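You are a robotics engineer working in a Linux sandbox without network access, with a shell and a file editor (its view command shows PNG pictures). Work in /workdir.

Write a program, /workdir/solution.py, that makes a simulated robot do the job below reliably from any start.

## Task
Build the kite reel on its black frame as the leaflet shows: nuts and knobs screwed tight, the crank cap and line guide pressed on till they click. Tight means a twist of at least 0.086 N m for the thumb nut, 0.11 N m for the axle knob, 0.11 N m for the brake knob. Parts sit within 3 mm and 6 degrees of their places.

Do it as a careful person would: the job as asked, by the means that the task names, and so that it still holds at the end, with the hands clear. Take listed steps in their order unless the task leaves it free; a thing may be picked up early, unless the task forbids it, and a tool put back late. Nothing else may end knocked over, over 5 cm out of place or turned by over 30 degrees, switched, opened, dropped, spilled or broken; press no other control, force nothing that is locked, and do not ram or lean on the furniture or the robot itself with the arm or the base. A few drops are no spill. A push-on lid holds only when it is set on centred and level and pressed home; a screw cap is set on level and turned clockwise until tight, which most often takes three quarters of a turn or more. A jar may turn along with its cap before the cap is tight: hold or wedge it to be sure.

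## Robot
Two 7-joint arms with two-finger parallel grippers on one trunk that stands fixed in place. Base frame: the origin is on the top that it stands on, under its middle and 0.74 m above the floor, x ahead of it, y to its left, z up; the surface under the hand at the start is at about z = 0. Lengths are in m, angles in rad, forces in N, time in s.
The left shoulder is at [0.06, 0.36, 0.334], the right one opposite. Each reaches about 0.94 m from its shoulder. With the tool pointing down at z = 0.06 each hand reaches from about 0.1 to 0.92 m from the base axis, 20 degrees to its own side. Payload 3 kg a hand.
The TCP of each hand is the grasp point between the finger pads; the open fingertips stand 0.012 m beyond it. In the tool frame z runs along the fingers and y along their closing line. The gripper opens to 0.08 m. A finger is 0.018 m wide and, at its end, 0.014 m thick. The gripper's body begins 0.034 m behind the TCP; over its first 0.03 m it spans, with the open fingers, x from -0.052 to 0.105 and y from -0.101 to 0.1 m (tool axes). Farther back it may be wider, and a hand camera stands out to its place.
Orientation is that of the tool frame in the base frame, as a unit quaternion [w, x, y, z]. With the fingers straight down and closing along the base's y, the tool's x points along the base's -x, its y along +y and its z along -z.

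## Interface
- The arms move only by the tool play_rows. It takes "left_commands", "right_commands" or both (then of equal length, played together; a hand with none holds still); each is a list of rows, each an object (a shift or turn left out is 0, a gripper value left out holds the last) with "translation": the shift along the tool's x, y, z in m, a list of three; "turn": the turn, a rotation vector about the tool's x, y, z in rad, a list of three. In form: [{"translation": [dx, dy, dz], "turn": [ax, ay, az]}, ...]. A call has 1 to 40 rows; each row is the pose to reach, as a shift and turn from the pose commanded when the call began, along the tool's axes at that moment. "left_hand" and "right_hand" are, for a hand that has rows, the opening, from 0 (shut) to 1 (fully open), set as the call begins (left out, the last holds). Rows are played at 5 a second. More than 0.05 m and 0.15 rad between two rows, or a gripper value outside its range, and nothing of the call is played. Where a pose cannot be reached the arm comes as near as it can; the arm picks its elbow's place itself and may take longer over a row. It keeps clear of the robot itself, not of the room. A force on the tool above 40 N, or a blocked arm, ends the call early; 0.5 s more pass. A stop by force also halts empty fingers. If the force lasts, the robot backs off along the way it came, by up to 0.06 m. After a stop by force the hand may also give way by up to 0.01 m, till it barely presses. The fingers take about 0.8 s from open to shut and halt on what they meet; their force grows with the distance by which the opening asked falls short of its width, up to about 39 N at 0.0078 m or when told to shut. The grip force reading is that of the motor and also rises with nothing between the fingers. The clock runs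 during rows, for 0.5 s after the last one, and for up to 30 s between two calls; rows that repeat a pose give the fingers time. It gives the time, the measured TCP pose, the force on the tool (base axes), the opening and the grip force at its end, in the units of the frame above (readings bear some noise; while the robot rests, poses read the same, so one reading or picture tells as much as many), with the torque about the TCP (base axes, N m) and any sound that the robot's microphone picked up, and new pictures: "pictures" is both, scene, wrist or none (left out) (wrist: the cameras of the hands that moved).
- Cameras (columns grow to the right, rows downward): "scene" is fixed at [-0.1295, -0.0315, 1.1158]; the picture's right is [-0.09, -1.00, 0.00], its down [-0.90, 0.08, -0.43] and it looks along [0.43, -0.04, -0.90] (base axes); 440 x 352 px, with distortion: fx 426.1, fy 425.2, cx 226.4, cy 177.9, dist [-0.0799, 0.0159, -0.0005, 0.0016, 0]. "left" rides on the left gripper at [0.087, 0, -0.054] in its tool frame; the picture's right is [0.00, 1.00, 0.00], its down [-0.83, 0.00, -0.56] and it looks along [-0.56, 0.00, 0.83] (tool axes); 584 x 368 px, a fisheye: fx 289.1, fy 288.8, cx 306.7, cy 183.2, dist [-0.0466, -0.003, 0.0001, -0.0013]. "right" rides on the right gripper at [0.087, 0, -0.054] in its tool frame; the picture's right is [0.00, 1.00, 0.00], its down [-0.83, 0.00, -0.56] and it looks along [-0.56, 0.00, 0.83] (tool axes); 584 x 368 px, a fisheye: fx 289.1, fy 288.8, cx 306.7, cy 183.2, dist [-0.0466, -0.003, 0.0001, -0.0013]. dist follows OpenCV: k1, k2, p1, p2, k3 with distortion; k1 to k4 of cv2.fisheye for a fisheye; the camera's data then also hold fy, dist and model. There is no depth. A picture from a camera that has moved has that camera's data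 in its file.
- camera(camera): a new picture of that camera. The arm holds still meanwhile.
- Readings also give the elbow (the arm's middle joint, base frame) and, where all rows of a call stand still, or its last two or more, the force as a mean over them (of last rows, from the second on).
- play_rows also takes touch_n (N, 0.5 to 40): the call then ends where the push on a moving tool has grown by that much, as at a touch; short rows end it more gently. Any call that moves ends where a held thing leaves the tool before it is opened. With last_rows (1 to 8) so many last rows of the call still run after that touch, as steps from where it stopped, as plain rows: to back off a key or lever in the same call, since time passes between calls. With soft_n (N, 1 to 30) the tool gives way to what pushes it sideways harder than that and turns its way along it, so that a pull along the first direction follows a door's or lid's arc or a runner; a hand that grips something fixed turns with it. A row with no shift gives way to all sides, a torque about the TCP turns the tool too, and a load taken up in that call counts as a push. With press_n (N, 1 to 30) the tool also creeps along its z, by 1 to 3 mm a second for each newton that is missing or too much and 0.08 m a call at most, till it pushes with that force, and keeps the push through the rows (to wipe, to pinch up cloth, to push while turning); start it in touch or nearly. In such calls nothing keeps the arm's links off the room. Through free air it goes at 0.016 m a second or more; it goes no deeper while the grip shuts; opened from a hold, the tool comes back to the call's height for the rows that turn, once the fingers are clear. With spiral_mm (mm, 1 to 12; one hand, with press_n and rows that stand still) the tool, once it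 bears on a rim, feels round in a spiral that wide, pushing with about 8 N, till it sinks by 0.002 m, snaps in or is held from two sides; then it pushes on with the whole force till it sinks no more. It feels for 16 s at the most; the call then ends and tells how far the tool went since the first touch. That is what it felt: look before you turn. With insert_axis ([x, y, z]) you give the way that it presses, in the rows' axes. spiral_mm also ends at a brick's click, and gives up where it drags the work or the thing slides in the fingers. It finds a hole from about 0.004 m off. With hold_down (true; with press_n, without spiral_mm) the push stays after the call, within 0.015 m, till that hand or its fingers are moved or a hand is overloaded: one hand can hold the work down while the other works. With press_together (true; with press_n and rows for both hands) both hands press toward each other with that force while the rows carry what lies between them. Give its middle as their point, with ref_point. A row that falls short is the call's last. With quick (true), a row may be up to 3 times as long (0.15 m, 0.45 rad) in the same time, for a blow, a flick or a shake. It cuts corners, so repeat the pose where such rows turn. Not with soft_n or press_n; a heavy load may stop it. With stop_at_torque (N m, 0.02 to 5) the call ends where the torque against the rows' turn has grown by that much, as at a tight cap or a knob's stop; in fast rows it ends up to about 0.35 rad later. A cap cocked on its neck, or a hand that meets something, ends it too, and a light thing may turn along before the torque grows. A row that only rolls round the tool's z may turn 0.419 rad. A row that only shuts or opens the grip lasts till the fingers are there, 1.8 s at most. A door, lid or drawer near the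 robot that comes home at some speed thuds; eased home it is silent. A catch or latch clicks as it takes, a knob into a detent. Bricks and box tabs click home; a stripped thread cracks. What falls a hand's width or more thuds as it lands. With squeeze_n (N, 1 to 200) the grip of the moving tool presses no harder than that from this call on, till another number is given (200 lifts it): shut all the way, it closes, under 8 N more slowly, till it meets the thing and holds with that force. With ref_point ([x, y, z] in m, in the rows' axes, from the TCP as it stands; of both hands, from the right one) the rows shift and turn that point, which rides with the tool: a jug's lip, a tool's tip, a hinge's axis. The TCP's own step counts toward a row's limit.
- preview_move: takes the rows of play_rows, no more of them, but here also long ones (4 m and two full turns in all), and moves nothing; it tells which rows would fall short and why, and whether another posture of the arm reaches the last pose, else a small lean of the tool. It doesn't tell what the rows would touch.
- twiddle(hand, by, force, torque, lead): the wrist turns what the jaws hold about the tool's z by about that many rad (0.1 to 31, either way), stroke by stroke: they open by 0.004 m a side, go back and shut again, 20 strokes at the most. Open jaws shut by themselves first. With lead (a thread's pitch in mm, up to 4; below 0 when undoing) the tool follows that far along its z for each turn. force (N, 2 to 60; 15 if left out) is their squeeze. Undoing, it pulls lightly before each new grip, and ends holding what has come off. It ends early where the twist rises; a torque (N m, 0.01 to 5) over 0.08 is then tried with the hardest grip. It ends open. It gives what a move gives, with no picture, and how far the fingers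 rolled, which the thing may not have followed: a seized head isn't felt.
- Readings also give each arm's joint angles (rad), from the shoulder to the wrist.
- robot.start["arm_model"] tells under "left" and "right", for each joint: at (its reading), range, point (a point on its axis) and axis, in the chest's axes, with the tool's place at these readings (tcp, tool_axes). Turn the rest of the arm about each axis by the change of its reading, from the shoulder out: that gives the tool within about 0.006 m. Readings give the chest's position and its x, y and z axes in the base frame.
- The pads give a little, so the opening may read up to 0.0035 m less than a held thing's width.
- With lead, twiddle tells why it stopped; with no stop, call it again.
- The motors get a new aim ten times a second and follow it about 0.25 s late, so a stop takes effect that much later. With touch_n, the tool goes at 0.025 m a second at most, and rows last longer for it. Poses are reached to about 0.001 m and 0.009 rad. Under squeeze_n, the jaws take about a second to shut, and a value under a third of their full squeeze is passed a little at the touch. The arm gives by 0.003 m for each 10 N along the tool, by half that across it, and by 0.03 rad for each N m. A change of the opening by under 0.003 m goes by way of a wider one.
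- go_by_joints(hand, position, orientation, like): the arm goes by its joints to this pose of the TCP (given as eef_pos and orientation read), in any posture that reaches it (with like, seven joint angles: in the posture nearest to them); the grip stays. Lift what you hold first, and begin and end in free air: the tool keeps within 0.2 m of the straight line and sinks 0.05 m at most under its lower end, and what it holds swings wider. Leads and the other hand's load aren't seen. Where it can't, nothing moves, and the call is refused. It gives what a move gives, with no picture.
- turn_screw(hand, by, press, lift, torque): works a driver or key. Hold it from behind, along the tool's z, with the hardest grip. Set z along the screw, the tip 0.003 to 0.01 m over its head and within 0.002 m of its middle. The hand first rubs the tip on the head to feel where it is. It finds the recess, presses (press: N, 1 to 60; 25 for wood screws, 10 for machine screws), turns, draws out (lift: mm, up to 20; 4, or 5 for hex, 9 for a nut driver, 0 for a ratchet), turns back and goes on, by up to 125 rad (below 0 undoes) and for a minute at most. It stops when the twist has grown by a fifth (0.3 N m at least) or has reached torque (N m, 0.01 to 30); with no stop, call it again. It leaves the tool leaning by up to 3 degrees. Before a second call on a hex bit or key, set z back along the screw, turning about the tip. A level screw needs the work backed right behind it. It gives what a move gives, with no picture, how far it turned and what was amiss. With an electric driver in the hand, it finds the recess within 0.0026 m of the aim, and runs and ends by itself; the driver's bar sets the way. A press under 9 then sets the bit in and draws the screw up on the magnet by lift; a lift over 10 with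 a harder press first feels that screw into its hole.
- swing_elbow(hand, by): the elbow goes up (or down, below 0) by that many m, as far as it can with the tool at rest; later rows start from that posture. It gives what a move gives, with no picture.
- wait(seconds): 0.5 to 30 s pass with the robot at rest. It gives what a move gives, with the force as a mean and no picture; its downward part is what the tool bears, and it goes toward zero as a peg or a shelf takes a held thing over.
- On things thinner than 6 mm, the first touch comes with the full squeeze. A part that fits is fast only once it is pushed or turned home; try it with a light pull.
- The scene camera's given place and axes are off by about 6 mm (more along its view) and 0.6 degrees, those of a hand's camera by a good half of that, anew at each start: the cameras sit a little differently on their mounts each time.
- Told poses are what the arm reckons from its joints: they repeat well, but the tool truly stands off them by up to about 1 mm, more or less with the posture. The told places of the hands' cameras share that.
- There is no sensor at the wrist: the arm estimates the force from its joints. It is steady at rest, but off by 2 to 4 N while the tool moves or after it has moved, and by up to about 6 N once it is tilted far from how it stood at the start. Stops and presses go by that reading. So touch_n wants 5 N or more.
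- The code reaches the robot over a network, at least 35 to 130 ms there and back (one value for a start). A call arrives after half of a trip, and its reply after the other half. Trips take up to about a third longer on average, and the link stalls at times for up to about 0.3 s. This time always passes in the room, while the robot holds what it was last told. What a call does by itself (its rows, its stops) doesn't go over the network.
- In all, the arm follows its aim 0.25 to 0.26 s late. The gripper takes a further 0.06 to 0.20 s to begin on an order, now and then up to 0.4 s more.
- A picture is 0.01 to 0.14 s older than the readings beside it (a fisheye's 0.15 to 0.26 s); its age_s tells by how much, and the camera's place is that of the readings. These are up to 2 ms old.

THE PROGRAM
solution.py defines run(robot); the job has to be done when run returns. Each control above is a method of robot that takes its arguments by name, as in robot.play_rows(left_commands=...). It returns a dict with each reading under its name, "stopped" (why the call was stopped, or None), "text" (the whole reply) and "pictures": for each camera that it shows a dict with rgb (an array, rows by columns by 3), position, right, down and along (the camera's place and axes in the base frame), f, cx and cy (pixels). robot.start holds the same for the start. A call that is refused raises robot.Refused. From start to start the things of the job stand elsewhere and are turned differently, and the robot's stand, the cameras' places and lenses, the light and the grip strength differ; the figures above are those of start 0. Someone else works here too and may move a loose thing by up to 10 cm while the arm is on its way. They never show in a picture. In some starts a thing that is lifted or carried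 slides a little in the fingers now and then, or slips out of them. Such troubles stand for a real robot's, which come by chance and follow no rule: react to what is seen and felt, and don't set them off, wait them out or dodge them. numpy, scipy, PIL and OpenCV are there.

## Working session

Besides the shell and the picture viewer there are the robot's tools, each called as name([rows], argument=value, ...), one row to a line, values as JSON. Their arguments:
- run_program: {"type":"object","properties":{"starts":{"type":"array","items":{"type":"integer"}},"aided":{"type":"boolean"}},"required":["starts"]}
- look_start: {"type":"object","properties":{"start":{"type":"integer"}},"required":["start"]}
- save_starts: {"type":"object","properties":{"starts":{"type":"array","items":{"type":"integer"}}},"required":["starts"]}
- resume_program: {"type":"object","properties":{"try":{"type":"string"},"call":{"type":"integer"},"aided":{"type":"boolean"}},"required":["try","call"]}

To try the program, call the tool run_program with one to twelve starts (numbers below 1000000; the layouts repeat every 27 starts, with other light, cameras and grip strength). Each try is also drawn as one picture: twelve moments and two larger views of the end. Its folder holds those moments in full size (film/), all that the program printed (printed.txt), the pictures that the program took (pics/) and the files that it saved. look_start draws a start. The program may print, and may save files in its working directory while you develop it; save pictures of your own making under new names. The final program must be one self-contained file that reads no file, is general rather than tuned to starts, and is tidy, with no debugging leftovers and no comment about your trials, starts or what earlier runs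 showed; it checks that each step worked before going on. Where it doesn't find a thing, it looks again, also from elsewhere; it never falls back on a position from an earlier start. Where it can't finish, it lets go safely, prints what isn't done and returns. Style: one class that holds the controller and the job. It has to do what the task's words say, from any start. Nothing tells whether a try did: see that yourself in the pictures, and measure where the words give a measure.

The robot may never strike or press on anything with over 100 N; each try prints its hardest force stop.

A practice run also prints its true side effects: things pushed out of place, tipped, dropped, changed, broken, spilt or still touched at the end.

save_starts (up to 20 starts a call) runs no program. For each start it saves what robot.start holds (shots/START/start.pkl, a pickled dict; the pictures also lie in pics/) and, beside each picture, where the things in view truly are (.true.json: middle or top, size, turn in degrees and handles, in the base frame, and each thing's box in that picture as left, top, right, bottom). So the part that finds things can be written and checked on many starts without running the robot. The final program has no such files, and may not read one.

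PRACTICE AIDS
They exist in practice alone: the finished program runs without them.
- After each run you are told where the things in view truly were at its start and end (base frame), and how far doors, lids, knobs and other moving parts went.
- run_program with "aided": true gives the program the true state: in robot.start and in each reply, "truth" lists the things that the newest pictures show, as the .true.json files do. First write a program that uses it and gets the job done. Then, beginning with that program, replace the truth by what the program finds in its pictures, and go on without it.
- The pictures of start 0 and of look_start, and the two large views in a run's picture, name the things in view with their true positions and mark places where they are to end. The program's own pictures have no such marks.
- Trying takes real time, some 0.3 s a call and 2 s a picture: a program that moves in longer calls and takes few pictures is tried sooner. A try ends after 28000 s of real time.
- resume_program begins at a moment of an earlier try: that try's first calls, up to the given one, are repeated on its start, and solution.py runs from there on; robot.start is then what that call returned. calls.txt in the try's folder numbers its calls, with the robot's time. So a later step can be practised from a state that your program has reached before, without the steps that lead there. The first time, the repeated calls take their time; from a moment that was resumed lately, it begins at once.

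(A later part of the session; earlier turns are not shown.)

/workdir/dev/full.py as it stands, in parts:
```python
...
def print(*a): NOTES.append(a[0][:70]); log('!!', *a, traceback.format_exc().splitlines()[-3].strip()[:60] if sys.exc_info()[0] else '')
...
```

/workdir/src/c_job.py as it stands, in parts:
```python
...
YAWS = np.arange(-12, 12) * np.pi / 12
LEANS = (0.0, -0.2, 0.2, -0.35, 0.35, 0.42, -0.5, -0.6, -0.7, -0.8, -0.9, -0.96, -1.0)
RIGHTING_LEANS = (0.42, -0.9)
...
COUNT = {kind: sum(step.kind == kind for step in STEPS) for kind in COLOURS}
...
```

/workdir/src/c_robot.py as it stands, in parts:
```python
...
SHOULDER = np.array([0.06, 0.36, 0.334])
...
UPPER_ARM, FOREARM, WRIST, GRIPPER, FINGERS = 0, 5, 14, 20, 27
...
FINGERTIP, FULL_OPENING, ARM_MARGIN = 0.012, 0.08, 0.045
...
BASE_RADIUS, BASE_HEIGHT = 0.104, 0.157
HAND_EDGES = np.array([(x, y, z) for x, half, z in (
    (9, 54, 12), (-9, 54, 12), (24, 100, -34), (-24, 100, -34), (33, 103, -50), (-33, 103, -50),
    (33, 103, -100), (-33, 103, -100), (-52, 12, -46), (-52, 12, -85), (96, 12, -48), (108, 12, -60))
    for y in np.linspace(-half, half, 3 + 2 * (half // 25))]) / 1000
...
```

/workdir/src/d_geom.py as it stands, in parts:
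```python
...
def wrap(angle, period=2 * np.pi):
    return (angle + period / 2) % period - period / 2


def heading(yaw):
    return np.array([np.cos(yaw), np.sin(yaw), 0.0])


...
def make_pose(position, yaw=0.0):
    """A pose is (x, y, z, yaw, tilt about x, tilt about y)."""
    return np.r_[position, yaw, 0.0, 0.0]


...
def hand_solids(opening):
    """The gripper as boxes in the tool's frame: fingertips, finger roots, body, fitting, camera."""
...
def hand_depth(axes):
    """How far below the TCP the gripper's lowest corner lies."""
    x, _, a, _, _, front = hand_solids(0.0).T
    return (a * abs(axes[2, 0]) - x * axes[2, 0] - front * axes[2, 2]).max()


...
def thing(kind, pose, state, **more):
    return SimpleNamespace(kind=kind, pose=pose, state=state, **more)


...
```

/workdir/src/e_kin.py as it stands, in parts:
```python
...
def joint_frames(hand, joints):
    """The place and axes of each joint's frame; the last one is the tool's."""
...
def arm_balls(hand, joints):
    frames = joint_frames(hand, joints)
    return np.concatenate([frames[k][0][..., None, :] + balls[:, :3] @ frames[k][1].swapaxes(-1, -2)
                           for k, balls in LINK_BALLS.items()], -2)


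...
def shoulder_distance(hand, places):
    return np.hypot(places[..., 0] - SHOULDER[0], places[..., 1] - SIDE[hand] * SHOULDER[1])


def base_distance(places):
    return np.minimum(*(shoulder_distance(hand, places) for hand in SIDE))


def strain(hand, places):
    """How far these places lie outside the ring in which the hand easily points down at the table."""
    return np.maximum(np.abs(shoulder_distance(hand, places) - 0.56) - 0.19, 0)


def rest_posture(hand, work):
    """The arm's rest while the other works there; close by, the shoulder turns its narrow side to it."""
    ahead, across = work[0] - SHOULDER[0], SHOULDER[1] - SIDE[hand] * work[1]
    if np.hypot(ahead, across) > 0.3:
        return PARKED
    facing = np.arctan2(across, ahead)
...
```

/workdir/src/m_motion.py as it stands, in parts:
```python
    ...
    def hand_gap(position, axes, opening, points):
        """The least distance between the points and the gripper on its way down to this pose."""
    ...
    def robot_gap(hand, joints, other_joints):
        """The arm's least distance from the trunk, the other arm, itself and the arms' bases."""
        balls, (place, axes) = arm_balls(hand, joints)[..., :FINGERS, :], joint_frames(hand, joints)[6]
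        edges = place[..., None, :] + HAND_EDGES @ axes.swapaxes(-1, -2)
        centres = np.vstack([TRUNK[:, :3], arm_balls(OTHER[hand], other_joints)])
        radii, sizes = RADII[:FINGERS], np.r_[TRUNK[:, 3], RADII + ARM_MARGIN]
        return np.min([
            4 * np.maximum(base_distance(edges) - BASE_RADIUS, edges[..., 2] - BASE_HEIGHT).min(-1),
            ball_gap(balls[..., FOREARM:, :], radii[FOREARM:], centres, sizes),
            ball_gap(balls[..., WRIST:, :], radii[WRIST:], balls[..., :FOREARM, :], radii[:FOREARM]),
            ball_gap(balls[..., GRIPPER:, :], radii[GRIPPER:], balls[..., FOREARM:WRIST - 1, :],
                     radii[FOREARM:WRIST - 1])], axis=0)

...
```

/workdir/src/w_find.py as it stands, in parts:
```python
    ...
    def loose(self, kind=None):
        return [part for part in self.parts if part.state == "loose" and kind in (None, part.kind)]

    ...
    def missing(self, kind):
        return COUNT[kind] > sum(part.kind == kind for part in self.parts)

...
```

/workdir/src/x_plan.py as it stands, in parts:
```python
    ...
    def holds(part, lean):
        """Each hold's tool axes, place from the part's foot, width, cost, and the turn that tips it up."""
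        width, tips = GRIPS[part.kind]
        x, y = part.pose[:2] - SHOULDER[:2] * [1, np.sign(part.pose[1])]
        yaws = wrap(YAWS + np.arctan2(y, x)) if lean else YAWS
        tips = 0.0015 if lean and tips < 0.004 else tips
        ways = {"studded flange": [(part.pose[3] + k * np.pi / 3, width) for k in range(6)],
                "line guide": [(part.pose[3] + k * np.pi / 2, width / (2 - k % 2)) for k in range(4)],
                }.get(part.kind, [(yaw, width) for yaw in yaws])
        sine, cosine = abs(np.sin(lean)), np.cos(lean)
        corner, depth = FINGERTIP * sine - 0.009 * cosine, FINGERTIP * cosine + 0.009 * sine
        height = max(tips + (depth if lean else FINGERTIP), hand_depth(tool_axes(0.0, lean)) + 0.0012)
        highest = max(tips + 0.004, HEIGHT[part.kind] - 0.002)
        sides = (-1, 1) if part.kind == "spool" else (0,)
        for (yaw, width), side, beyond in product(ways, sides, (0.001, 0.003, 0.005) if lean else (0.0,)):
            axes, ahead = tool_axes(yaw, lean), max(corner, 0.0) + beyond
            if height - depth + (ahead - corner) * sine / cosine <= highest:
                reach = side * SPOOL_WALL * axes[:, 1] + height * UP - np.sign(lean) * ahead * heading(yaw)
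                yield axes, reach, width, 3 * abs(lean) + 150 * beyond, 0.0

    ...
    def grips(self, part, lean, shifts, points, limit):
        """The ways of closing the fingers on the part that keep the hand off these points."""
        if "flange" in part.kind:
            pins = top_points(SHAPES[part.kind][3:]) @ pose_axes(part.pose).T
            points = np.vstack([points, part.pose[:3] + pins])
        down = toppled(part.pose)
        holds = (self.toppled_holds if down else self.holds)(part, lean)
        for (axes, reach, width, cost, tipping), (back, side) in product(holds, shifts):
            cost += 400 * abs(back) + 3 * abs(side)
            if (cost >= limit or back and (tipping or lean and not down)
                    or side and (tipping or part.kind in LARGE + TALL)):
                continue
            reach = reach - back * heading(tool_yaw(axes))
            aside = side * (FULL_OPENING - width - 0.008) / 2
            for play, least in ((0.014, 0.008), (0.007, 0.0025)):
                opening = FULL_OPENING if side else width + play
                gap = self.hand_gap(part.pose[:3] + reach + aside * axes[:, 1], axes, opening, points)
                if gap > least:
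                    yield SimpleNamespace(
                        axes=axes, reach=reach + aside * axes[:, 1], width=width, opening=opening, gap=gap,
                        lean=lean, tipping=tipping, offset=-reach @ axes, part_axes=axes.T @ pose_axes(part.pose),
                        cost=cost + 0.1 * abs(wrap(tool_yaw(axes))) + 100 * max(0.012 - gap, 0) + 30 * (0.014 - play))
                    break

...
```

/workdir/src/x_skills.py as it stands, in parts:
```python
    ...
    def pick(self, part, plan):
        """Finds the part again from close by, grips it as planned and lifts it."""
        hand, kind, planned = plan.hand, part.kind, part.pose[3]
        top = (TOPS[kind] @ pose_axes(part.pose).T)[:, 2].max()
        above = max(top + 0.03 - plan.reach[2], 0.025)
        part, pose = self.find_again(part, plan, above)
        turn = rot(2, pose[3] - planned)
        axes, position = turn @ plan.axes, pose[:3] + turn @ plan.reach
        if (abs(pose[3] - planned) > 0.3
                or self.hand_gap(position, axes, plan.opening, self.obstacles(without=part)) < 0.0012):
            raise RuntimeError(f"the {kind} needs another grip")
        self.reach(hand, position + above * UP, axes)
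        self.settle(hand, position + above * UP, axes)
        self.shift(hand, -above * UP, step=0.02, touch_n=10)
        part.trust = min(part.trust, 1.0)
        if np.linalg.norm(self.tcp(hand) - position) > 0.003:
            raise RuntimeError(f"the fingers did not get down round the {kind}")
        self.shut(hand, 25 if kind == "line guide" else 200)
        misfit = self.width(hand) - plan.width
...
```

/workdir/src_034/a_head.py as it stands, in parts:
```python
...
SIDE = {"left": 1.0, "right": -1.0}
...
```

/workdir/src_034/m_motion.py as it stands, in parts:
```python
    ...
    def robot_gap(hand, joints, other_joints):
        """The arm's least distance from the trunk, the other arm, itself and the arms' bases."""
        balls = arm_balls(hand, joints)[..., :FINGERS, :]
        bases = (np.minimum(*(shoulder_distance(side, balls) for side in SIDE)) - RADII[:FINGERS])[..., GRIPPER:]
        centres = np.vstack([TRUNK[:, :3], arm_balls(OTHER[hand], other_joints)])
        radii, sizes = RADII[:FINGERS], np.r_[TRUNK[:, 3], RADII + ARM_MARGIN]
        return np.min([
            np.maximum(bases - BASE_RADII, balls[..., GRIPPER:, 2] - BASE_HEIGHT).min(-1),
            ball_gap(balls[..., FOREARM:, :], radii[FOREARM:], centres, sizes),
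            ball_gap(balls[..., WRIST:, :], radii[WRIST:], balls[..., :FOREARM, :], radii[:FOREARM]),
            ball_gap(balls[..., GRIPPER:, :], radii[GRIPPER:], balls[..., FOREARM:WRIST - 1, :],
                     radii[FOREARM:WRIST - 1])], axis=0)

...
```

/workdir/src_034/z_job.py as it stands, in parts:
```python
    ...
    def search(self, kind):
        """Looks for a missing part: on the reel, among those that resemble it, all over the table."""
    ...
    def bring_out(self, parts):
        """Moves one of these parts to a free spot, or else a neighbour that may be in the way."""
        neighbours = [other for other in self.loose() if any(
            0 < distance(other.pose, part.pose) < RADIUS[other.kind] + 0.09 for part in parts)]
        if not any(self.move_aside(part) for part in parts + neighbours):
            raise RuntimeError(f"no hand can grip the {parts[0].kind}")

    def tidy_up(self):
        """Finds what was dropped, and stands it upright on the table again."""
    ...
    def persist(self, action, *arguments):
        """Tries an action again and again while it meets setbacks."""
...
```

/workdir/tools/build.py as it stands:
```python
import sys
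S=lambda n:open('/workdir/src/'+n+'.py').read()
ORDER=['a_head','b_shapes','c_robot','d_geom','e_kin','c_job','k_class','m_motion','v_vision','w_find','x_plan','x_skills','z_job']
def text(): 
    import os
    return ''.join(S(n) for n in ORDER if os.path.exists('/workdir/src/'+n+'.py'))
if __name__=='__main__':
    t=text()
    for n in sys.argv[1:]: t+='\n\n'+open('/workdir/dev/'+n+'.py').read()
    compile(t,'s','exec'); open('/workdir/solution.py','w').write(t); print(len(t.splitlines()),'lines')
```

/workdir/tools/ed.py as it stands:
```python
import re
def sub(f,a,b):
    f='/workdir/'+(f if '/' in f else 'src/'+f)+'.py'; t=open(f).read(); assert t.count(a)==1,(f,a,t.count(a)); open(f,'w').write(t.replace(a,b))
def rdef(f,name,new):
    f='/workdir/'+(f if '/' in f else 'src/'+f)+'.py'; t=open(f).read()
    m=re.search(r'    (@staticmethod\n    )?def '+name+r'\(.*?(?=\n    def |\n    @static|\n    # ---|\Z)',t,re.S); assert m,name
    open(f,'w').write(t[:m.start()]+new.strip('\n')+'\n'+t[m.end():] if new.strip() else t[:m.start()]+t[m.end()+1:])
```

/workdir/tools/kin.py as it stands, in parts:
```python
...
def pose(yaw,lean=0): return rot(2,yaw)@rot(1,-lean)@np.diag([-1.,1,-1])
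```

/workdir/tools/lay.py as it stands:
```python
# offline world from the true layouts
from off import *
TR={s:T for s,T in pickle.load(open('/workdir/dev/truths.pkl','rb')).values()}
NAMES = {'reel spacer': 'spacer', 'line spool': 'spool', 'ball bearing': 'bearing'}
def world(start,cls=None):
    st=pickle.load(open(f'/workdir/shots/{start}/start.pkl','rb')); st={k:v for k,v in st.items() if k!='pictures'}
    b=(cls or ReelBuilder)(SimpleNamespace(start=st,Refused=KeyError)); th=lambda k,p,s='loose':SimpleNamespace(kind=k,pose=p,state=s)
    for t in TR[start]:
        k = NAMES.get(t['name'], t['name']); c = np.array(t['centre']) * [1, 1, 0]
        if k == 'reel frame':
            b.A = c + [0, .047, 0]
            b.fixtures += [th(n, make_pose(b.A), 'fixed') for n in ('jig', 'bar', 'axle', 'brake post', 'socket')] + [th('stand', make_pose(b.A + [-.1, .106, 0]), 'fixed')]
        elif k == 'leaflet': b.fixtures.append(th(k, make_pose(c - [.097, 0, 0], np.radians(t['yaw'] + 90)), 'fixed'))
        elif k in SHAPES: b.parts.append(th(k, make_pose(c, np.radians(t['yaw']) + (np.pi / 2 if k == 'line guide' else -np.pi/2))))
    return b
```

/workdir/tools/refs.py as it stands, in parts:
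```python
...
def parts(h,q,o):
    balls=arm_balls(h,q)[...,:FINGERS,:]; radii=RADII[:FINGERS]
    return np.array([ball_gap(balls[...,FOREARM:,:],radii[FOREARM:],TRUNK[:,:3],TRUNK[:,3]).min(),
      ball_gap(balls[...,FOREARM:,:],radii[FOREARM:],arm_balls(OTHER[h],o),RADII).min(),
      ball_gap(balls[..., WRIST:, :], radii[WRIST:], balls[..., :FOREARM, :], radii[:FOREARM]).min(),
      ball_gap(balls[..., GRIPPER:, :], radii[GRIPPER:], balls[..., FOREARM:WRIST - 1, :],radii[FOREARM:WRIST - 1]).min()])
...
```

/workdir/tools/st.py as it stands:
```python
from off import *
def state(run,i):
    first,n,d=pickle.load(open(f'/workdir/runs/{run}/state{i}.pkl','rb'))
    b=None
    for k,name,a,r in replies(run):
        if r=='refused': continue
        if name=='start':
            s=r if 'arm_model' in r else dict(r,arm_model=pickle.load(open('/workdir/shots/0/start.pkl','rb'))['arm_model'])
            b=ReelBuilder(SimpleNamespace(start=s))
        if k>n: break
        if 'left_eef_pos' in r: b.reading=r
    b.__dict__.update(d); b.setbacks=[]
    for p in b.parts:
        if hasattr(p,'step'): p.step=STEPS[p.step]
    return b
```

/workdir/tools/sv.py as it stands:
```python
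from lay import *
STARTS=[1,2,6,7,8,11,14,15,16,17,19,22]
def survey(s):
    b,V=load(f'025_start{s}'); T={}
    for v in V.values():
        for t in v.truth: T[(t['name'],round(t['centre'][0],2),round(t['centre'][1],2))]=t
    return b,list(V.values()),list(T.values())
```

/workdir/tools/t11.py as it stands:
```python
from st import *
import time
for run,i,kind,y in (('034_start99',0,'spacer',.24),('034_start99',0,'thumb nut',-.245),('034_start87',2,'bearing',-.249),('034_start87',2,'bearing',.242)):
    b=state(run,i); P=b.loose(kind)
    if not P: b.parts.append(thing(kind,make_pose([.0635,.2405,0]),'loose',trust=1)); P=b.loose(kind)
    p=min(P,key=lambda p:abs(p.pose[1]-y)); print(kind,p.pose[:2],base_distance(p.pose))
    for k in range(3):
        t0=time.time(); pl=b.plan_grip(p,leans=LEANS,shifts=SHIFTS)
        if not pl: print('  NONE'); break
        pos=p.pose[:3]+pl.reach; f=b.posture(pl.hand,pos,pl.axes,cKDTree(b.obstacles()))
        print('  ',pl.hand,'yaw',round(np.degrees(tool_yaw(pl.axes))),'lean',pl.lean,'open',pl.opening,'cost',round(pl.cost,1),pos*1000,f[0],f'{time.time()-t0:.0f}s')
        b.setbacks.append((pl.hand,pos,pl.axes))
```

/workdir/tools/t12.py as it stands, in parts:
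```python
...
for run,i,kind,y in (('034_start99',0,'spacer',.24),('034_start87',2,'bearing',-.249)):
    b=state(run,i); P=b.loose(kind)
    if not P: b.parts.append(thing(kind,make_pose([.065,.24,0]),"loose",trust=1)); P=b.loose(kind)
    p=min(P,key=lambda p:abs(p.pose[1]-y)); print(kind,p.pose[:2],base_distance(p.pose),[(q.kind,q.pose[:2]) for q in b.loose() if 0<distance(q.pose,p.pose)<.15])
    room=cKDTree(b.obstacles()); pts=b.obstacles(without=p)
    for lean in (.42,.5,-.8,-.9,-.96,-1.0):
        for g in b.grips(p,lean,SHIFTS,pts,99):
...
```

```bash
cd /workdir/tools; export OMP_NUM_THREADS=1; cat > _a.py <<'EOF'
from ed import *
sub('d_geom','''    x, _, a, _, _, front = hand_solids(0.0).T
    return (a * abs(axes[2, 0]) - x * axes[2, 0] - front * axes[2, 2]).max()
''','''    return -(HAND_EDGES @ axes[2]).min()
''')
sub('e_kin','''def base_distance(places):
    return np.minimum(*(shoulder_distance(hand, places) for hand in SIDE))
''','''def base_distance(places):
    return np.minimum(*(shoulder_distance(hand, places) for hand in SIDE))


def base_bearing(place):
    """The heading from the nearer arm's base to this place."""
    return np.arctan2(place[1] - np.sign(place[1]) * SHOULDER[1], place[0] - SHOULDER[0])


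def base_gap(position, axes):
    """How far the gripper at this pose stays out of the cylinders round the arms' bases."""
    edges = position[..., None, :] + HAND_EDGES @ axes.swapaxes(-1, -2)
    return np.maximum(base_distance(edges) - BASE_RADIUS, edges[..., 2] - BASE_HEIGHT).min(-1)
''')
sub('m_motion','''        balls, (place, axes) = arm_balls(hand, joints)[..., :FINGERS, :], joint_frames(hand, joints)[6]
        edges = place[..., None, :] + HAND_EDGES @ axes.swapaxes(-1, -2)
''','''        balls = arm_balls(hand, joints)[..., :FINGERS, :]
''')
sub('m_motion','''            4 * np.maximum(base_distance(edges) - BASE_RADIUS, edges[..., 2] - BASE_HEIGHT).min(-1),
''','''            4 * base_gap(*joint_frames(hand, joints)[6]),
''')
sub('x_plan','''        x, y = part.pose[:2] - SHOULDER[:2] * [1, np.sign(part.pose[1])]
        yaws = wrap(YAWS + np.arctan2(y, x)) if lean else YAWS
''','''        yaws = wrap(YAWS + base_bearing(part.pose)) if lean else YAWS
''')
sub('x_plan','(0.001, 0.003, 0.005) if lean else','(0.001, 0.003, 0.005, 0.007) if lean else')
sub('x_plan','(ahead - corner) * sine / cosine','(ahead - corner - 0.002) * sine / cosine')
sub('x_plan','''            aside = side * (FULL_OPENING - width - 0.008) / 2
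            for play, least in ((0.014, 0.008), (0.007, 0.0025)):
                opening = FULL_OPENING if side else width + play
                gap = self.hand_gap(part.pose[:3] + reach + aside * axes[:, 1], axes, opening, points)
''','''            aside = side * (FULL_OPENING - width - 0.008) / 2
            position = part.pose[:3] + reach + aside * axes[:, 1]
            if base_gap(position, axes) < 0.0008:
                continue
            for play, least in ((0.014, 0.008), (0.007, 0.0025)):
                opening = FULL_OPENING if side else width + play
                gap = self.hand_gap(position, axes, opening, points)
''')
sub('x_plan','reach=reach + aside * axes[:, 1], width','reach=position - part.pose[:3], width')
sub('x_skills','''        axes, position = turn @ plan.axes, pose[:3] + turn @ plan.reach
''','''        axes, position = turn @ plan.axes, pose[:3] + turn @ plan.reach
        if (gap := base_gap(position, axes)) < 0.004:
            position -= np.clip(gap - 0.001, -0.004, 0.002) * heading(base_bearing(position))
''')
sub('c_job','0.35, 0.42, -0.5, -0.6,','0.35, 0.42, 0.5, -0.5, 0.6, -0.6,')
sub('tools/t11',"P=b.loose(kind)\n    if not P: b.parts.append(thing(kind,make_pose([.0635,.2405,0]),'loose',trust=1)); P=b.loose(kind)","P=b.loose(kind)\n    if not P: q=min(b.loose('bearing'),key=lambda p:abs(p.pose[1]-y)); q.kind=kind; P=b.loose(kind)")
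sub('tools/t12',"""b.parts.append(thing(kind,make_pose([.065,.24,0]),"loose",trust=1));""","q=min(b.loose('bearing'),key=lambda p:abs(p.pose[1]-y)); q.kind=kind;")
sub('tools/t12','(.42,.5,-.8','(.42,.5,.6,-.8')
EOF
python3 _a.py; python3 build.py; python3 t11.py; python3 t12.py | cut -c1-200
```

```text
1969 lines
spacer [0.06 0.24] 0.12039784259474925
   right yaw 92 lean 0.6 open 0.036 cost 5.5 [ 64.45 234.68  16.49] [ 1.8   0.43 -0.46  2.07 -1.83 -0.29  1.75] 1s
   right yaw 92 lean 0.6 open 0.036 cost 11.5 [ 64.45 234.68  16.49] [ 1.8   0.43 -0.46  2.07 -1.83 -0.29  1.75] 1s
   right yaw 77 lean 0.6 open 0.08 cost 15.3 [ 87.96 231.15  16.49] [ 0.22  0.87  1.3   2.25 -1.85  0.7   1.4 ] 1s
thumb nut [ 0.05 -0.25] 0.11512465269423865
   left yaw -87 lean 0.6 open 0.033 cost 6.5 [  53.48 -238.05   20.99] [ 0.51  0.58  0.99  2.21 -1.71  0.33  1.35] 1s
   right yaw 78 lean -0.96 open 0.033 cost 6.8 [  55.85 -235.58   20.25] [ 0.54 -0.52  1.06  2.92  0.39  1.55 -0.3 ] 1s
   left yaw -87 lean 0.6 open 0.033 cost 12.5 [  53.48 -238.05   20.99] [ 0.51  0.58  0.99  2.21 -1.71  0.33  1.35] 2s
bearing [ 0.03 -0.25] 0.1152341597402106
   left yaw -75 lean 0.6 open 0.036 cost 6.9 [  29.08 -241.74   16.49] [ 0.36  0.92  1.32  2.22 -1.86  0.84  1.5 ] 1s
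   left yaw -75 lean 0.6 open 0.036 cost 12.9 [  29.08 -241.74   16.49] [ 0.36  0.92  1.32  2.22 -1.86  0.84  1.5 ] 1s
   left yaw -75 lean 0.6 open 0.036 cost 18.9 [  29.08 -241.74   16.49] [ 0.36  0.92  1.32  2.22 -1.86  0.84  1.5 ] 1s
bearing [0.13 0.24] 0.13774384867971695
   right yaw 91 lean 0.42 open 0.036 cost 2.3 [131.2  241.07  16.13] [ 1.24  0.31  0.2   2.3   0.04  0.12 -0.2 ] 1s
   left yaw -59 lean -0.9 open 0.028999999999999998 cost 4.4 [133.66 237.96  16.01] [ 1.04 -0.29 -0.01  2.92 -0.    1.42  0.  ] 2s
   right yaw 121 lean 0.42 open 0.036 cost 4.5 [131.69 241.21  16.13] [ 1.45  0.31  0.01  2.19  0.72  0.39 -1.3 ] 1s
spacer [0.06 0.24] 0.12039784259474925 [('line guide', array([0.03, 0.15])), ('crank cap', array([0.18, 0.16]))]
   0.5 yaw 107 open 0.08 base 1.4 [ 41.25 229.49  16.35] | L joints j4 -0.19 | R table 45 trunk 13 other 24 all 6
   0.5 yaw 107 open 0.08 base 3.2 [ 41.84 227.57  16.35] | L joints j4 -0.19 | R table 45 trunk 15 other 26 all 13
   0.5 yaw 107 open 0.08 base 5.1 [ 42.42 225.66  16.35] | L joints j4 -0.18 | R table 45 trunk 21 other 17 all 17
   0.5 yaw 77 open 0.08 base 1.4 [ 87.96 231.15  16.35] | L joints j4 -0.19 | R table 48 trunk 10 other 24 all 6
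   0.5 yaw 77 open 0.08 base 3.2 [ 87.51 229.2   16.35] | L joints j4 -0.18 | R table 48 trunk 15 other 26 all 13
   0.5 yaw 77 open 0.08 base 5.1 [ 87.07 227.25  16.35] | L joints j4 -0.18 | R table 48 trunk 16 other 27 all 16
   0.6 yaw 92 open 0.08 base 1.3 [ 89.29 239.57  16.49] | L joints j4 -0.13 | R table 41 trunk 39 other 37 all 5
   0.6 yaw 92 open 0.036 base 2.5 [ 64.38 236.68  16.49] | L joints j4 -0.13 | R table 40 trunk 37 other 39 all 10
   0.6 yaw 92 open 0.08 base 3.2 [ 89.36 237.57  16.49] | L joints j4 -0.12 | R table 41 trunk 41 other 39 all 13
   0.6 yaw 92 open 0.036 base 4.5 [ 64.45 234.68  16.49] | L joints j4 -0.12 | R table 40 trunk 39 other 40 all 18
   0.6 yaw 92 open 0.08 base 5.2 [ 89.44 235.57  16.49] | L joints j4 -0.12 | R table 34 trunk 30 other 40 all 21
   0.6 yaw 92 open 0.036 base 6.5 [ 64.52 232.68  16.49] | L joints j4 -0.12 | R table 40 trunk 38 other 42 all 26
   0.6 yaw 92 open 0.08 base 7.2 [ 89.51 233.57  16.49] | L joints j4 -0.11 | R table 41 trunk 45 other 42 all 29
   0.6 yaw 107 open 0.08 base 1.1 [ 41.25 229.49  16.49] | L joints j4 -0.13 | R table 39 trunk 6 other 30 all 4
   0.6 yaw 77 open 0.08 base 1.1 [ 87.96 231.15  16.49] | L joints j4 -0.11 | R table 41 trunk 10 other 30 all 4
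   0.6 yaw 77 open 0.08 base 3.1 [ 87.51 229.2   16.49] | L joints j4 -0.10 | R table 40 trunk 15 other 32 all 12
   0.6 yaw 77 open 0.08 base 5.1 [ 87.07 227.25  16.49] | L joints j4 -0.10 | R table 40 trunk 19 other 34 all 19
bearing [ 0.03 -0.25] 0.1152341597402106 []
   0.6 yaw -75 open 0.036 base 1.3 [  29.08 -241.74   16.49] | L table 88 trunk 15 other 38 all 5 | R joints j4 -0.13
   0.6 yaw -75 open 0.08 base 2.1 [   4.89 -248.07   16.49] | L table 90 trunk 14 other 11 all 8 | R joints j4 -0.14
   0.6 yaw -75 open 0.08 base 2.1 [  53.27 -235.42   16.49] | L table 75 trunk 18 other 38 all 8 | R joints j4 -0.12
   -0.9 yaw 90 open 0.08 base 1.1 [   5.9  -239.56   16.01] | L table 79 trunk -18 other 15 all -18 | R table 79 trunk -18 other 234 all -18
   -0.9 yaw 120 open 0.08 base 1.1 [  48.22 -228.49   16.01] | L table 89 trunk -14 other 15 all -14 | R table 89 trunk -14 other 262 all -14
   -0.96 yaw 105 open 0.036 base 1.2 [  29.42 -243.03   17.42] | L table 81 trunk -32 other 12 all -32 | R table 81 trunk -32 other 245 all -32
   -0.96 yaw 105 open 0.08 base 2.0 [  53.6  -236.71   17.42] | L table 60 trunk -28 other 14 all -28 | R table 60 trunk -28 other 231 all -28
   -0.96 yaw 105 open 0.08 base 2.0 [   5.23 -249.35   17.42] | L table 86 trunk -24 other 14 all -24 | R table 86 trunk -24 other 258 all -24
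   -0.96 yaw 105 open 0.036 base 3.2 [  28.91 -241.09   17.42] | L table 81 trunk -33 other 13 all -33 | R table 81 trunk -33 other 243 all -33
   -0.96 yaw 105 open 0.08 base 4.0 [  53.1  -234.77   17.42] | L table 60 trunk -30 other 15 all -30 | R table 60 trunk -30 other 230 all -30
   -0.96 yaw 105 open 0.08 base 4.0 [   4.72 -247.42   17.42] | L table 88 trunk -26 other 15 all -26 | R table 88 trunk -26 other 256 all -26
   -1.0 yaw 105 open 0.036 base 2.5 [  29.27 -242.48   20.1 ] | L table 81 trunk -39 other 16 all -39 | R table 81 trunk -39 other 234 all -39
   -1.0 yaw 105 open 0.08 base 2.7 [  53.46 -236.16   20.1 ] | L table 60 trunk -35 other 18 all -35 | R table 60 trunk -35 other 227 all -35
   -1.0 yaw 105 open 0.08 base 2.7 [   5.09 -248.81   20.1 ] | L table 88 trunk -31 other 18 all -31 | R table 88 trunk -31 other 255 all -31
```

```bash
cd /workdir/tools; export OMP_NUM_THREADS=1; cat ../dev/exp4.py | head -20; cat build.py; cat ../dev/conf.py; python3 - <<'EOF'
from plantest import *
for s in range(10,27):
    T=TR[s]
    print(s,[(t['name'],*(np.array(t['centre'][:2])*1000).round().astype(int).tolist(),int(1000*base_distance(np.array(t['centre'])))) for t in T if base_distance(np.array(t['centre']))<.15])
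EOF
```

```text
# practice of the recovery: parts are let go on purpose on their way; screwing is left out
class Drops(Dev):
    def pick(self, part, plan):
        kind = part.kind; self.plot = None
        super().pick(part, plan)
        key = self.step_no
        if plan.placing is not None and key not in self.done_drops:
            self.done_drops.add(key)
            if self.rng.random() < (0.4 if kind in LARGE else 0.8):
                where = self.rng.choice(['here', 'way', 'post'], p=[.3, .35, .35]); tilt = kind not in LARGE and self.rng.random() < 0.55
                hand = plan.hand; post = self.seat(STEPS[key])[:3]; here = self.tcp(hand)
                if where != 'here':
                    share = 1.0 if where == 'post' else self.rng.uniform(.3, .8)
                    goal = np.r_[(here + share * (post - here))[:2] + self.rng.normal(0, .008, 2), 0.17]
                    self.travel(hand, goal, plan.placing)
                axes = self.aim[hand][1]
                if tilt: self.move(hand, self.aim[hand][0], axes @ rot(1, 0.0) @ rot(1, self.rng.choice([-.7, .6])))
                self.held[hand], held = None, self.held[hand]
                self.move(hand, self.aim[hand][0] + 0.02 * heading(self.rng.uniform(0, 6.3)), step=0.01, rest=1, **{hand + '_hand': 0.9})
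                self.move(hand, self.aim[hand][0], axes, rest=3, **{hand + '_hand': 0.0}); self.held[hand] = held
import sys
S=lambda n:open('/workdir/src/'+n+'.py').read()
ORDER=['a_head','b_shapes','c_robot','d_geom','e_kin','c_job','k_class','m_motion','v_vision','w_find','x_plan','x_skills','z_job']
def text(): 
    import os
    return ''.join(S(n) for n in ORDER if os.path.exists('/workdir/src/'+n+'.py'))
if __name__=='__main__':
    t=text()
    for n in sys.argv[1:]: t+='\n\n'+open('/workdir/dev/'+n+'.py').read()
    compile(t,'s','exec'); open('/workdir/solution.py','w').write(t); print(len(t.splitlines()),'lines')
RESUME, MAX_SETBACKS = None, 7
10 [('axle knob', 184, -302, 136)]
11 [('thumb nut', 62, -238, 122), ('crank cap', 67, 214, 146)]
12 []
13 [('brake knob', 122, -460, 117)]
14 []
15 []
16 []
17 []
18 [('reel spacer', 65, 241, 119), ('thumb nut', 52, -244, 116)]
19 []
20 [('crank cap', 156, 261, 137)]
21 [('ball bearing', 189, -317, 135)]
22 []
23 []
24 []
25 []
26 []
```

```bash
cd /workdir; cat > dev/exp5.py <<'EOF'
# practice: only bring out the parts that stand near the bases
class Near(Dev):
    def one(self, kind):
        self.tidy_up()
        P = [p for p in self.loose(kind) if base_distance(p.pose) < 0.14]
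        if not P and self.missing(kind): self.search(kind); P = [p for p in self.loose(kind) if base_distance(p.pose) < 0.14]
        if P: self.bring_out(P[:1])
    def build(self):
        self.persist(self.get_ready); out = []
        for kind in list(COUNT) * 2:
            if any(base_distance(p.pose) < 0.14 for p in self.loose(kind)):
                self.n_setbacks = 0; log('== near', kind)
                try: self.persist(self.one, kind); out.append((kind, self.n_setbacks))
                except LookupError as e: out.append((kind, 'FAIL', str(e))); break
        sys.stdout.write(f'{out}\n')
Dev = Near
EOF
echo "RESUME, MAX_SETBACKS = None, 4" > dev/conf.py; python3 tools/build.py proxy full exp5
```

```text
2110 lines
```

run_program(starts=[99,87,153,141,148,146,136,142], aided=true)

```text
start 99: the program ran to its end; ended at 335 s after 213 calls; force stops 0; side effects: none; picture: runs/038_start99/film.png
truly, at the start (base frame, m): reel spacer middle [0.065, 0.241, 0.005], turned -22.0 degrees; studded flange middle [0.277, 0.241, 0.022], turned -95.0 degrees; line spool middle [0.221, 0.429, 0.013], turned 46.0 degrees; crank flange middle [0.26, -0.32, 0.023], turned -120.0 degrees; ball bearing middle [0.13, -0.068, 0.004], turned 62.0 degrees; ball bearing middle [0.174, -0.088, 0.004], turned 98.0 degrees; crank grip middle [0.176, -0.015, 0.017], turned 126.0 degrees; thumb nut middle [0.442, -0.282, 0.009], turned -95.0 degrees; thumb nut middle [0.071, -0.093, 0.009], turned -163.0 degrees; thumb nut middle [0.052, -0.244, 0.009], turned -18.0 degrees; brake knob middle [0.336, -0.147, 0.011], turned 38.0 degrees; line guide middle [0.032, 0.154, 0.02], turned -5.0 degrees; leaflet middle [0.511, -0.006, 0.133], turned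 -92.0 degrees; reel frame middle [0.235, -0.057, 0.048], turned -90.0 degrees
truly, at the end (base frame, m): reel spacer middle [0.541, -0.299, 0.005], turned -23.0 degrees; studded flange middle [0.277, 0.241, 0.022], turned -95.0 degrees; line spool middle [0.221, 0.429, 0.013], turned 46.0 degrees; crank flange middle [0.26, -0.32, 0.023], turned -120.0 degrees; ball bearing middle [0.13, -0.068, 0.004], turned 62.0 degrees; ball bearing middle [0.174, -0.088, 0.004], turned 98.0 degrees; crank grip middle [0.176, -0.015, 0.017], turned 126.0 degrees; thumb nut middle [0.442, -0.282, 0.009], turned -95.0 degrees; thumb nut middle [0.071, -0.093, 0.009], turned -163.0 degrees; thumb nut middle [0.44, -0.38, 0.009], turned -127.0 degrees; axle knob middle [0.42, -0.48, 0.01], turned -88.0 degrees; brake knob middle [0.336, -0.147, 0.011], turned 38.0 degrees; crank cap middle [0.141, 0.032, 0.006], turned -57.0 degrees; line guide middle [0.032, 0.154, 0.02], turned -5.0 degrees
[('spacer', 0), ('thumb nut', 0), ('axle knob', 0)]
ended at step -1 #213 t335 r314 []

start 87: the program ran to its end; ended at 406 s after 238 calls; force stops 0; side effects: none; picture: runs/038_start87/film.png
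truly, at the start (base frame, m): reel spacer middle [0.138, 0.069, 0.005], turned 111.0 degrees; studded flange middle [0.326, 0.168, 0.022], turned -90.0 degrees; line spool middle [0.401, 0.379, 0.013], turned -52.0 degrees; crank flange middle [0.356, -0.381, 0.023], turned -2.0 degrees; ball bearing middle [0.132, 0.242, 0.004], turned 100.0 degrees; ball bearing middle [0.03, -0.247, 0.004], turned -147.0 degrees; crank grip middle [0.281, 0.305, 0.017], turned 67.0 degrees; thumb nut middle [0.249, -0.086, 0.009], turned 38.0 degrees; thumb nut middle [0.217, -0.326, 0.009], turned 83.0 degrees; thumb nut middle [0.469, -0.43, 0.009], turned 48.0 degrees; axle knob middle [0.447, -0.525, 0.01], turned 43.0 degrees; brake knob middle [0.393, -0.085, 0.011], turned 71.0 degrees; crank cap middle [0.132, 0.2, 0.006], turned 106.0 degrees; line guide middle [0.183, -0.125, 0.02], turned 129.0 degrees; leaflet middle [0.612, -0.074, 0.133], turned -84.0 degrees; reel frame middle [0.335, -0.107, 0.048], turned -90.0 degrees
truly, at the end (base frame, m): reel spacer middle [0.138, 0.069, 0.005], turned 111.0 degrees; studded flange middle [0.326, 0.168, 0.022], turned -90.0 degrees; line spool middle [0.401, 0.379, 0.013], turned -52.0 degrees; crank flange middle [0.356, -0.381, 0.023], turned -2.0 degrees; ball bearing middle [0.181, 0.139, 0.004], turned 107.0 degrees; ball bearing middle [0.03, -0.247, 0.004], turned -147.0 degrees; crank grip middle [0.281, 0.305, 0.017], turned 67.0 degrees; thumb nut middle [0.249, -0.086, 0.009], turned 38.0 degrees; thumb nut middle [0.217, -0.326, 0.009], turned 83.0 degrees; thumb nut middle [0.469, -0.43, 0.009], turned 48.0 degrees; axle knob middle [0.447, -0.525, 0.01], turned 43.0 degrees; brake knob middle [0.393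, -0.085, 0.011], turned 71.0 degrees; crank cap middle [0.132, 0.2, 0.006], turned 106.0 degrees; line guide middle [0.183, -0.125, 0.02], turned 129.0 degrees
[('bearing', 'FAIL', 'dev limit')]
ended at step -1 #236 t406 r335 ['Trying again: the left hand was stopped on its way.', 'Trying again: the left arm finds no way to its goal.', 'Trying again: the left arm finds no way to its goal.']

start 153: the program ran to its end; ended at 372 s after 221 calls; force stops 0; side effects: none; picture: runs/038_start153/film.png
truly, at the start (base frame, m): reel spacer middle [0.065, 0.241, 0.005], turned -22.0 degrees; studded flange middle [0.277, 0.241, 0.022], turned -95.0 degrees; line spool middle [0.221, 0.429, 0.013], turned 46.0 degrees; crank flange middle [0.26, -0.32, 0.023], turned -120.0 degrees; ball bearing middle [0.13, -0.068, 0.004], turned 62.0 degrees; ball bearing middle [0.174, -0.088, 0.004], turned 98.0 degrees; crank grip middle [0.176, -0.015, 0.017], turned 126.0 degrees; thumb nut middle [0.442, -0.282, 0.009], turned -95.0 degrees; thumb nut middle [0.071, -0.093, 0.009], turned -163.0 degrees; thumb nut middle [0.052, -0.244, 0.009], turned -18.0 degrees; axle knob middle [0.126, -0.479, 0.01], turned -90.0 degrees; brake knob middle [0.336, -0.147, 0.011], turned 38.0 degrees; line guide middle [0.032, 0.154, 0.02], turned -5.0 degrees; leaflet middle [0.511, -0.006, 0.133], turned -92.0 degrees
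truly, at the end (base frame, m): reel spacer middle [0.461, 0.281, 0.005], turned -142.0 degrees; studded flange middle [0.277, 0.241, 0.022], turned -95.0 degrees; line spool middle [0.221, 0.429, 0.013], turned 46.0 degrees; crank flange middle [0.26, -0.32, 0.023], turned -120.0 degrees; ball bearing middle [0.13, -0.068, 0.004], turned 62.0 degrees; ball bearing middle [0.174, -0.088, 0.004], turned 98.0 degrees; crank grip middle [0.176, -0.015, 0.017], turned 126.0 degrees; thumb nut middle [0.442, -0.282, 0.009], turned -95.0 degrees; thumb nut middle [0.071, -0.093, 0.009], turned -163.0 degrees; thumb nut middle [0.441, -0.38, 0.009], turned 104.0 degrees; axle knob middle [0.42, -0.48, 0.01], turned -88.0 degrees; brake knob middle [0.336, -0.147, 0.011], turned 38.0 degrees; crank cap middle [0.141, 0.032, 0.006], turned -57.0 degrees; line guide middle [0.032, 0.154, 0.02], turned -5.0 degrees; small hub middle [0.16, 0.91, 0.02], turned -80.0 degrees
[('spacer', 0), ('thumb nut', 1), ('axle knob', 0)]
ended at step -1 #221 t372 r316 ['Trying again: the left arm finds no way to its goal.']

start 141: the program ran to its end; ended at 344 s after 213 calls; force stops 0; side effects: none; picture: runs/038_start141/film.png
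truly, at the start (base frame, m): reel spacer middle [0.138, 0.069, 0.005], turned 111.0 degrees; studded flange middle [0.326, 0.168, 0.022], turned -90.0 degrees; line spool middle [0.401, 0.379, 0.013], turned -52.0 degrees; crank flange middle [0.356, -0.381, 0.023], turned -2.0 degrees; ball bearing middle [0.132, 0.242, 0.004], turned 100.0 degrees; ball bearing middle [0.03, -0.247, 0.004], turned -147.0 degrees; crank grip middle [0.281, 0.305, 0.017], turned 67.0 degrees; thumb nut middle [0.249, -0.086, 0.009], turned 38.0 degrees; thumb nut middle [0.217, -0.326, 0.009], turned 83.0 degrees; thumb nut middle [0.469, -0.43, 0.009], turned 48.0 degrees; axle knob middle [0.447, -0.525, 0.01], turned 43.0 degrees; brake knob middle [0.393, -0.085, 0.011], turned 71.0 degrees; crank cap middle [0.132, 0.2, 0.006], turned 106.0 degrees; line guide middle [0.183, -0.125, 0.02], turned 129.0 degrees; leaflet middle [0.612, -0.074, 0.133], turned -84.0 degrees; reel frame middle [0.335, -0.107, 0.048], turned -90.0 degrees
truly, at the end (base frame, m): reel spacer middle [0.138, 0.069, 0.005], turned 111.0 degrees; studded flange middle [0.326, 0.168, 0.022], turned -90.0 degrees; line spool middle [0.401, 0.379, 0.013], turned -52.0 degrees; crank flange middle [0.356, -0.381, 0.023], turned -2.0 degrees; ball bearing middle [0.18, 0.14, 0.004], turned 107.0 degrees; ball bearing middle [0.48, 0.221, 0.004], turned -163.0 degrees; crank grip middle [0.281, 0.305, 0.017], turned 67.0 degrees; thumb nut middle [0.249, -0.086, 0.009], turned 38.0 degrees; thumb nut middle [0.217, -0.326, 0.009], turned 83.0 degrees; thumb nut middle [0.469, -0.43, 0.009], turned 48.0 degrees; axle knob middle [0.447, -0.525, 0.01], turned 43.0 degrees; brake knob middle [0.393,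 -0.085, 0.011], turned 71.0 degrees; crank cap middle [0.132, 0.2, 0.006], turned 106.0 degrees; line guide middle [0.183, -0.125, 0.02], turned 129.0 degrees; leaflet middle [0.612, -0.074, 0.133], turned -84.0 degrees; reel frame middle [0.335, -0.107, 0.048], turned -90.0 degrees
[('bearing', 0), ('bearing', 3)]
ended at step -1 #213 t344 r299 ['Trying again: the left arm finds no way to its goal.', 'Trying again: the right arm finds no way to its goal.', 'Trying again: the left arm finds no way to its goal.']

start 148: the program ran to its end; ended at 227 s after 146 calls; force stops 0; side effects: none; picture: runs/038_start148/film.png
truly, at the start (base frame, m): reel spacer middle [0.206, -0.261, 0.005], turned -92.0 degrees; studded flange middle [0.389, 0.047, 0.022], turned -98.0 degrees; line spool middle [0.395, 0.275, 0.013], turned 8.0 degrees; crank flange middle [0.431, -0.486, 0.023], turned 179.0 degrees; ball bearing middle [0.369, -0.599, 0.004], turned -118.0 degrees; crank grip middle [0.238, 0.149, 0.017], turned -54.0 degrees; thumb nut middle [0.402, -0.275, 0.009], turned 12.0 degrees; thumb nut middle [0.311, -0.614, 0.009], turned -60.0 degrees; thumb nut middle [0.161, -0.156, 0.009], turned 17.0 degrees; axle knob middle [0.421, -0.593, 0.01], turned -81.0 degrees; brake knob middle [0.122, -0.46, 0.011], turned -130.0 degrees; line guide middle [0.44, -0.089, 0.02], turned 39.0 degrees; leaflet middle [0.594, -0.079, 0.133], turned -88.0 degrees; reel frame middle [0.335, -0.207, 0.048], turned -90.0 degrees
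truly, at the end (base frame, m): reel spacer middle [0.206, -0.261, 0.005], turned -92.0 degrees; studded flange middle [0.389, 0.047, 0.022], turned -98.0 degrees; line spool middle [0.395, 0.275, 0.013], turned 8.0 degrees; crank flange middle [0.431, -0.486, 0.023], turned 179.0 degrees; ball bearing middle [0.164, 0.087, 0.004], turned -51.0 degrees; ball bearing middle [0.369, -0.599, 0.004], turned -118.0 degrees; crank grip middle [0.238, 0.149, 0.017], turned -54.0 degrees; thumb nut middle [0.402, -0.275, 0.009], turned 12.0 degrees; thumb nut middle [0.311, -0.614, 0.009], turned -60.0 degrees; thumb nut middle [0.161, -0.156, 0.009], turned 17.0 degrees; axle knob middle [0.421, -0.593, 0.01], turned -81.0 degrees; brake knob middle [0.56, -0.38, 0.011], turned -133.0 degrees; crank cap middle [0.068, 0.19, 0.006], turned -150.0 degrees; line guide middle [0.44, -0.089, 0.02], turned 39.0 degrees; reel frame middle [0.335, -0.207, 0.048], turned -90.0 degrees; leaflet middle [0.594, -0.079, 0.133], turned -88.0 degrees
[('brake knob', 0)]
ended at step -1 #146 t227 r207 []

start 146: the program ran to its end; ended at 256 s after 164 calls; force stops 0; side effects: none; picture: runs/038_start146/film.png
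truly, at the start (base frame, m): reel spacer middle [0.249, -0.098, 0.005], turned -6.0 degrees; studded flange middle [0.417, 0.191, 0.022], turned 171.0 degrees; line spool middle [0.444, 0.379, 0.013], turned 27.0 degrees; crank flange middle [0.401, -0.361, 0.023], turned 84.0 degrees; ball bearing middle [0.087, 0.076, 0.004], turned -4.0 degrees; ball bearing middle [0.196, -0.442, 0.004], turned 37.0 degrees; crank grip middle [0.127, -0.085, 0.017], turned -78.0 degrees; thumb nut middle [0.062, -0.238, 0.009], turned 51.0 degrees; thumb nut middle [0.413, -0.185, 0.009], turned 28.0 degrees; thumb nut middle [0.261, -0.31, 0.009], turned 161.0 degrees; axle knob middle [0.285, -0.427, 0.01], turned -34.0 degrees; brake knob middle [0.222, -0.5, 0.011], turned 71.0 degrees; crank cap middle [0.067, 0.214, 0.006], turned 48.0 degrees; line guide middle [0.408, -0.03, 0.02], turned -82.0 degrees; leaflet middle [0.617, -0.12, 0.133], turned -93.0 degrees; reel frame middle [0.335, -0.107, 0.048], turned -90.0 degrees
truly, at the end (base frame, m): reel spacer middle [0.249, -0.098, 0.005], turned -6.0 degrees; studded flange middle [0.417, 0.191, 0.022], turned 171.0 degrees; line spool middle [0.444, 0.379, 0.013], turned 27.0 degrees; crank flange middle [0.401, -0.361, 0.023], turned 84.0 degrees; ball bearing middle [0.087, 0.076, 0.004], turned -4.0 degrees; ball bearing middle [0.196, -0.442, 0.004], turned 37.0 degrees; crank grip middle [0.127, -0.085, 0.017], turned -78.0 degrees; thumb nut middle [0.181, 0.14, 0.009], turned 40.0 degrees; thumb nut middle [0.413, -0.185, 0.009], turned 28.0 degrees; thumb nut middle [0.261, -0.31, 0.009], turned 161.0 degrees; axle knob middle [0.285, -0.427, 0.01], turned -34.0 degrees; brake knob middle [0.222,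 -0.5, 0.011], turned 71.0 degrees; crank cap middle [0.067, 0.214, 0.006], turned 48.0 degrees; line guide middle [0.408, -0.03, 0.02], turned -82.0 degrees; reel frame middle [0.335, -0.107, 0.048], turned -90.0 degrees
[('thumb nut', 1)]
ended at step -1 #163 t256 r235 ['Trying again: the left arm finds no way to its goal.']

start 136: the program ran to its end; ended at 240 s after 155 calls; force stops 0; side effects: none; picture: runs/038_start136/film.png
truly, at the start (base frame, m): reel spacer middle [0.166, -0.179, 0.005], turned 138.0 degrees; studded flange middle [0.353, 0.236, 0.022], turned -138.0 degrees; line spool middle [0.473, 0.43, 0.013], turned 101.0 degrees; crank flange middle [0.392, -0.409, 0.023], turned 14.0 degrees; ball bearing middle [0.176, 0.085, 0.004], turned 86.0 degrees; ball bearing middle [0.269, -0.274, 0.004], turned 166.0 degrees; crank grip middle [0.152, -0.008, 0.017], turned 127.0 degrees; thumb nut middle [0.08, -0.235, 0.009], turned 35.0 degrees; thumb nut middle [0.277, -0.326, 0.009], turned 72.0 degrees; thumb nut middle [0.27, -0.18, 0.009], turned -147.0 degrees; axle knob middle [0.192, -0.414, 0.01], turned 24.0 degrees; brake knob middle [0.502, -0.616, 0.011], turned 20.0 degrees; crank cap middle [0.202, 0.296, 0.006], turned 158.0 degrees; line guide middle [0.437, -0.059, 0.02], turned 57.0 degrees; leaflet middle [0.624, -0.072, 0.133], turned -86.0 degrees; reel frame middle [0.335, -0.107, 0.048], turned -90.0 degrees
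truly, at the end (base frame, m): reel spacer middle [0.166, -0.179, 0.005], turned 138.0 degrees; studded flange middle [0.353, 0.236, 0.022], turned -138.0 degrees; line spool middle [0.473, 0.43, 0.013], turned 101.0 degrees; crank flange middle [0.392, -0.409, 0.023], turned 14.0 degrees; ball bearing middle [0.176, 0.085, 0.004], turned 86.0 degrees; crank grip middle [0.152, -0.008, 0.017], turned 127.0 degrees; thumb nut middle [0.2, -0.099, 0.009], turned -135.0 degrees; thumb nut middle [0.277, -0.326, 0.009], turned 72.0 degrees; thumb nut middle [0.27, -0.18, 0.009], turned -147.0 degrees; brake knob middle [0.502, -0.616, 0.011], turned 20.0 degrees; crank cap middle [0.202, 0.296, 0.006], turned 158.0 degrees; line guide middle [0.437, -0.059, 0.02], turned 57.0 degrees; reel frame middle [0.335, -0.107, 0.048], turned -90.0 degrees; leaflet middle [0.624, -0.072, 0.133], turned -86.0 degrees
[('thumb nut', 0)]
ended at step -1 #155 t240 r241 []

start 142: the program ran to its end; ended at 227 s after 144 calls; force stops 0; side effects: none; picture: runs/038_start142/film.png
truly, at the start (base frame, m): reel spacer middle [0.164, 0.056, 0.005], turned -42.0 degrees; studded flange middle [0.377, 0.118, 0.022], turned 100.0 degrees; line spool middle [0.329, 0.352, 0.013], turned -153.0 degrees; crank flange middle [0.592, -0.393, 0.023], turned -112.0 degrees; ball bearing middle [0.262, -0.155, 0.004], turned -171.0 degrees; ball bearing middle [0.241, -0.212, 0.004], turned 58.0 degrees; crank grip middle [0.206, -0.072, 0.017], turned 38.0 degrees; thumb nut middle [0.399, -0.169, 0.009], turned 159.0 degrees; thumb nut middle [0.165, -0.283, 0.009], turned -161.0 degrees; thumb nut middle [0.411, -0.461, 0.009], turned 124.0 degrees;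 axle knob middle [0.343, -0.611, 0.01], turned 66.0 degrees; brake knob middle [0.264, -0.384, 0.011], turned 5.0 degrees; crank cap middle [0.28, 0.229, 0.006], turned -91.0 degrees; line guide middle [0.456, -0.047, 0.02], turned -180.0 degrees; leaflet middle [0.603, -0.029, 0.133], turned -92.0 degrees; reel frame middle [0.335, -0.157, 0.048], turned -90.0 degrees
truly, at the end (base frame, m): reel spacer middle [0.164, 0.056, 0.005], turned -42.0 degrees; studded flange middle [0.377, 0.118, 0.022], turned 100.0 degrees; line spool middle [0.329, 0.352, 0.013], turned -153.0 degrees; crank flange middle [0.592, -0.393, 0.023], turned -112.0 degrees; ball bearing middle [0.262, -0.155, 0.004], turned -171.0 degrees; ball bearing middle [0.241, -0.212, 0.004], turned 58.0 degrees; crank grip middle [0.206, -0.072, 0.017], turned 38.0 degrees; thumb nut middle [0.399, -0.169, 0.009], turned 159.0 degrees; thumb nut middle [0.26, 0.058, 0.009], turned -63.0 degrees; thumb nut middle [0.411, -0.461, 0.009], turned 124.0 degrees; axle knob middle [0.343, -0.611, 0.01], turned 66.0 degrees; brake knob middle [0.264, -0.384, 0.011], turned 5.0 degrees; line guide middle [0.456, -0.047, 0.02], turned -180.0 degrees; reel frame middle [0.335, -0.157, 0.048], turned -90.0 degrees; leaflet middle [0.603, -0.029, 0.133], turned -92.0 degrees
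[('thumb nut', 0)]
ended at step -1 #144 t227 r209 []
```

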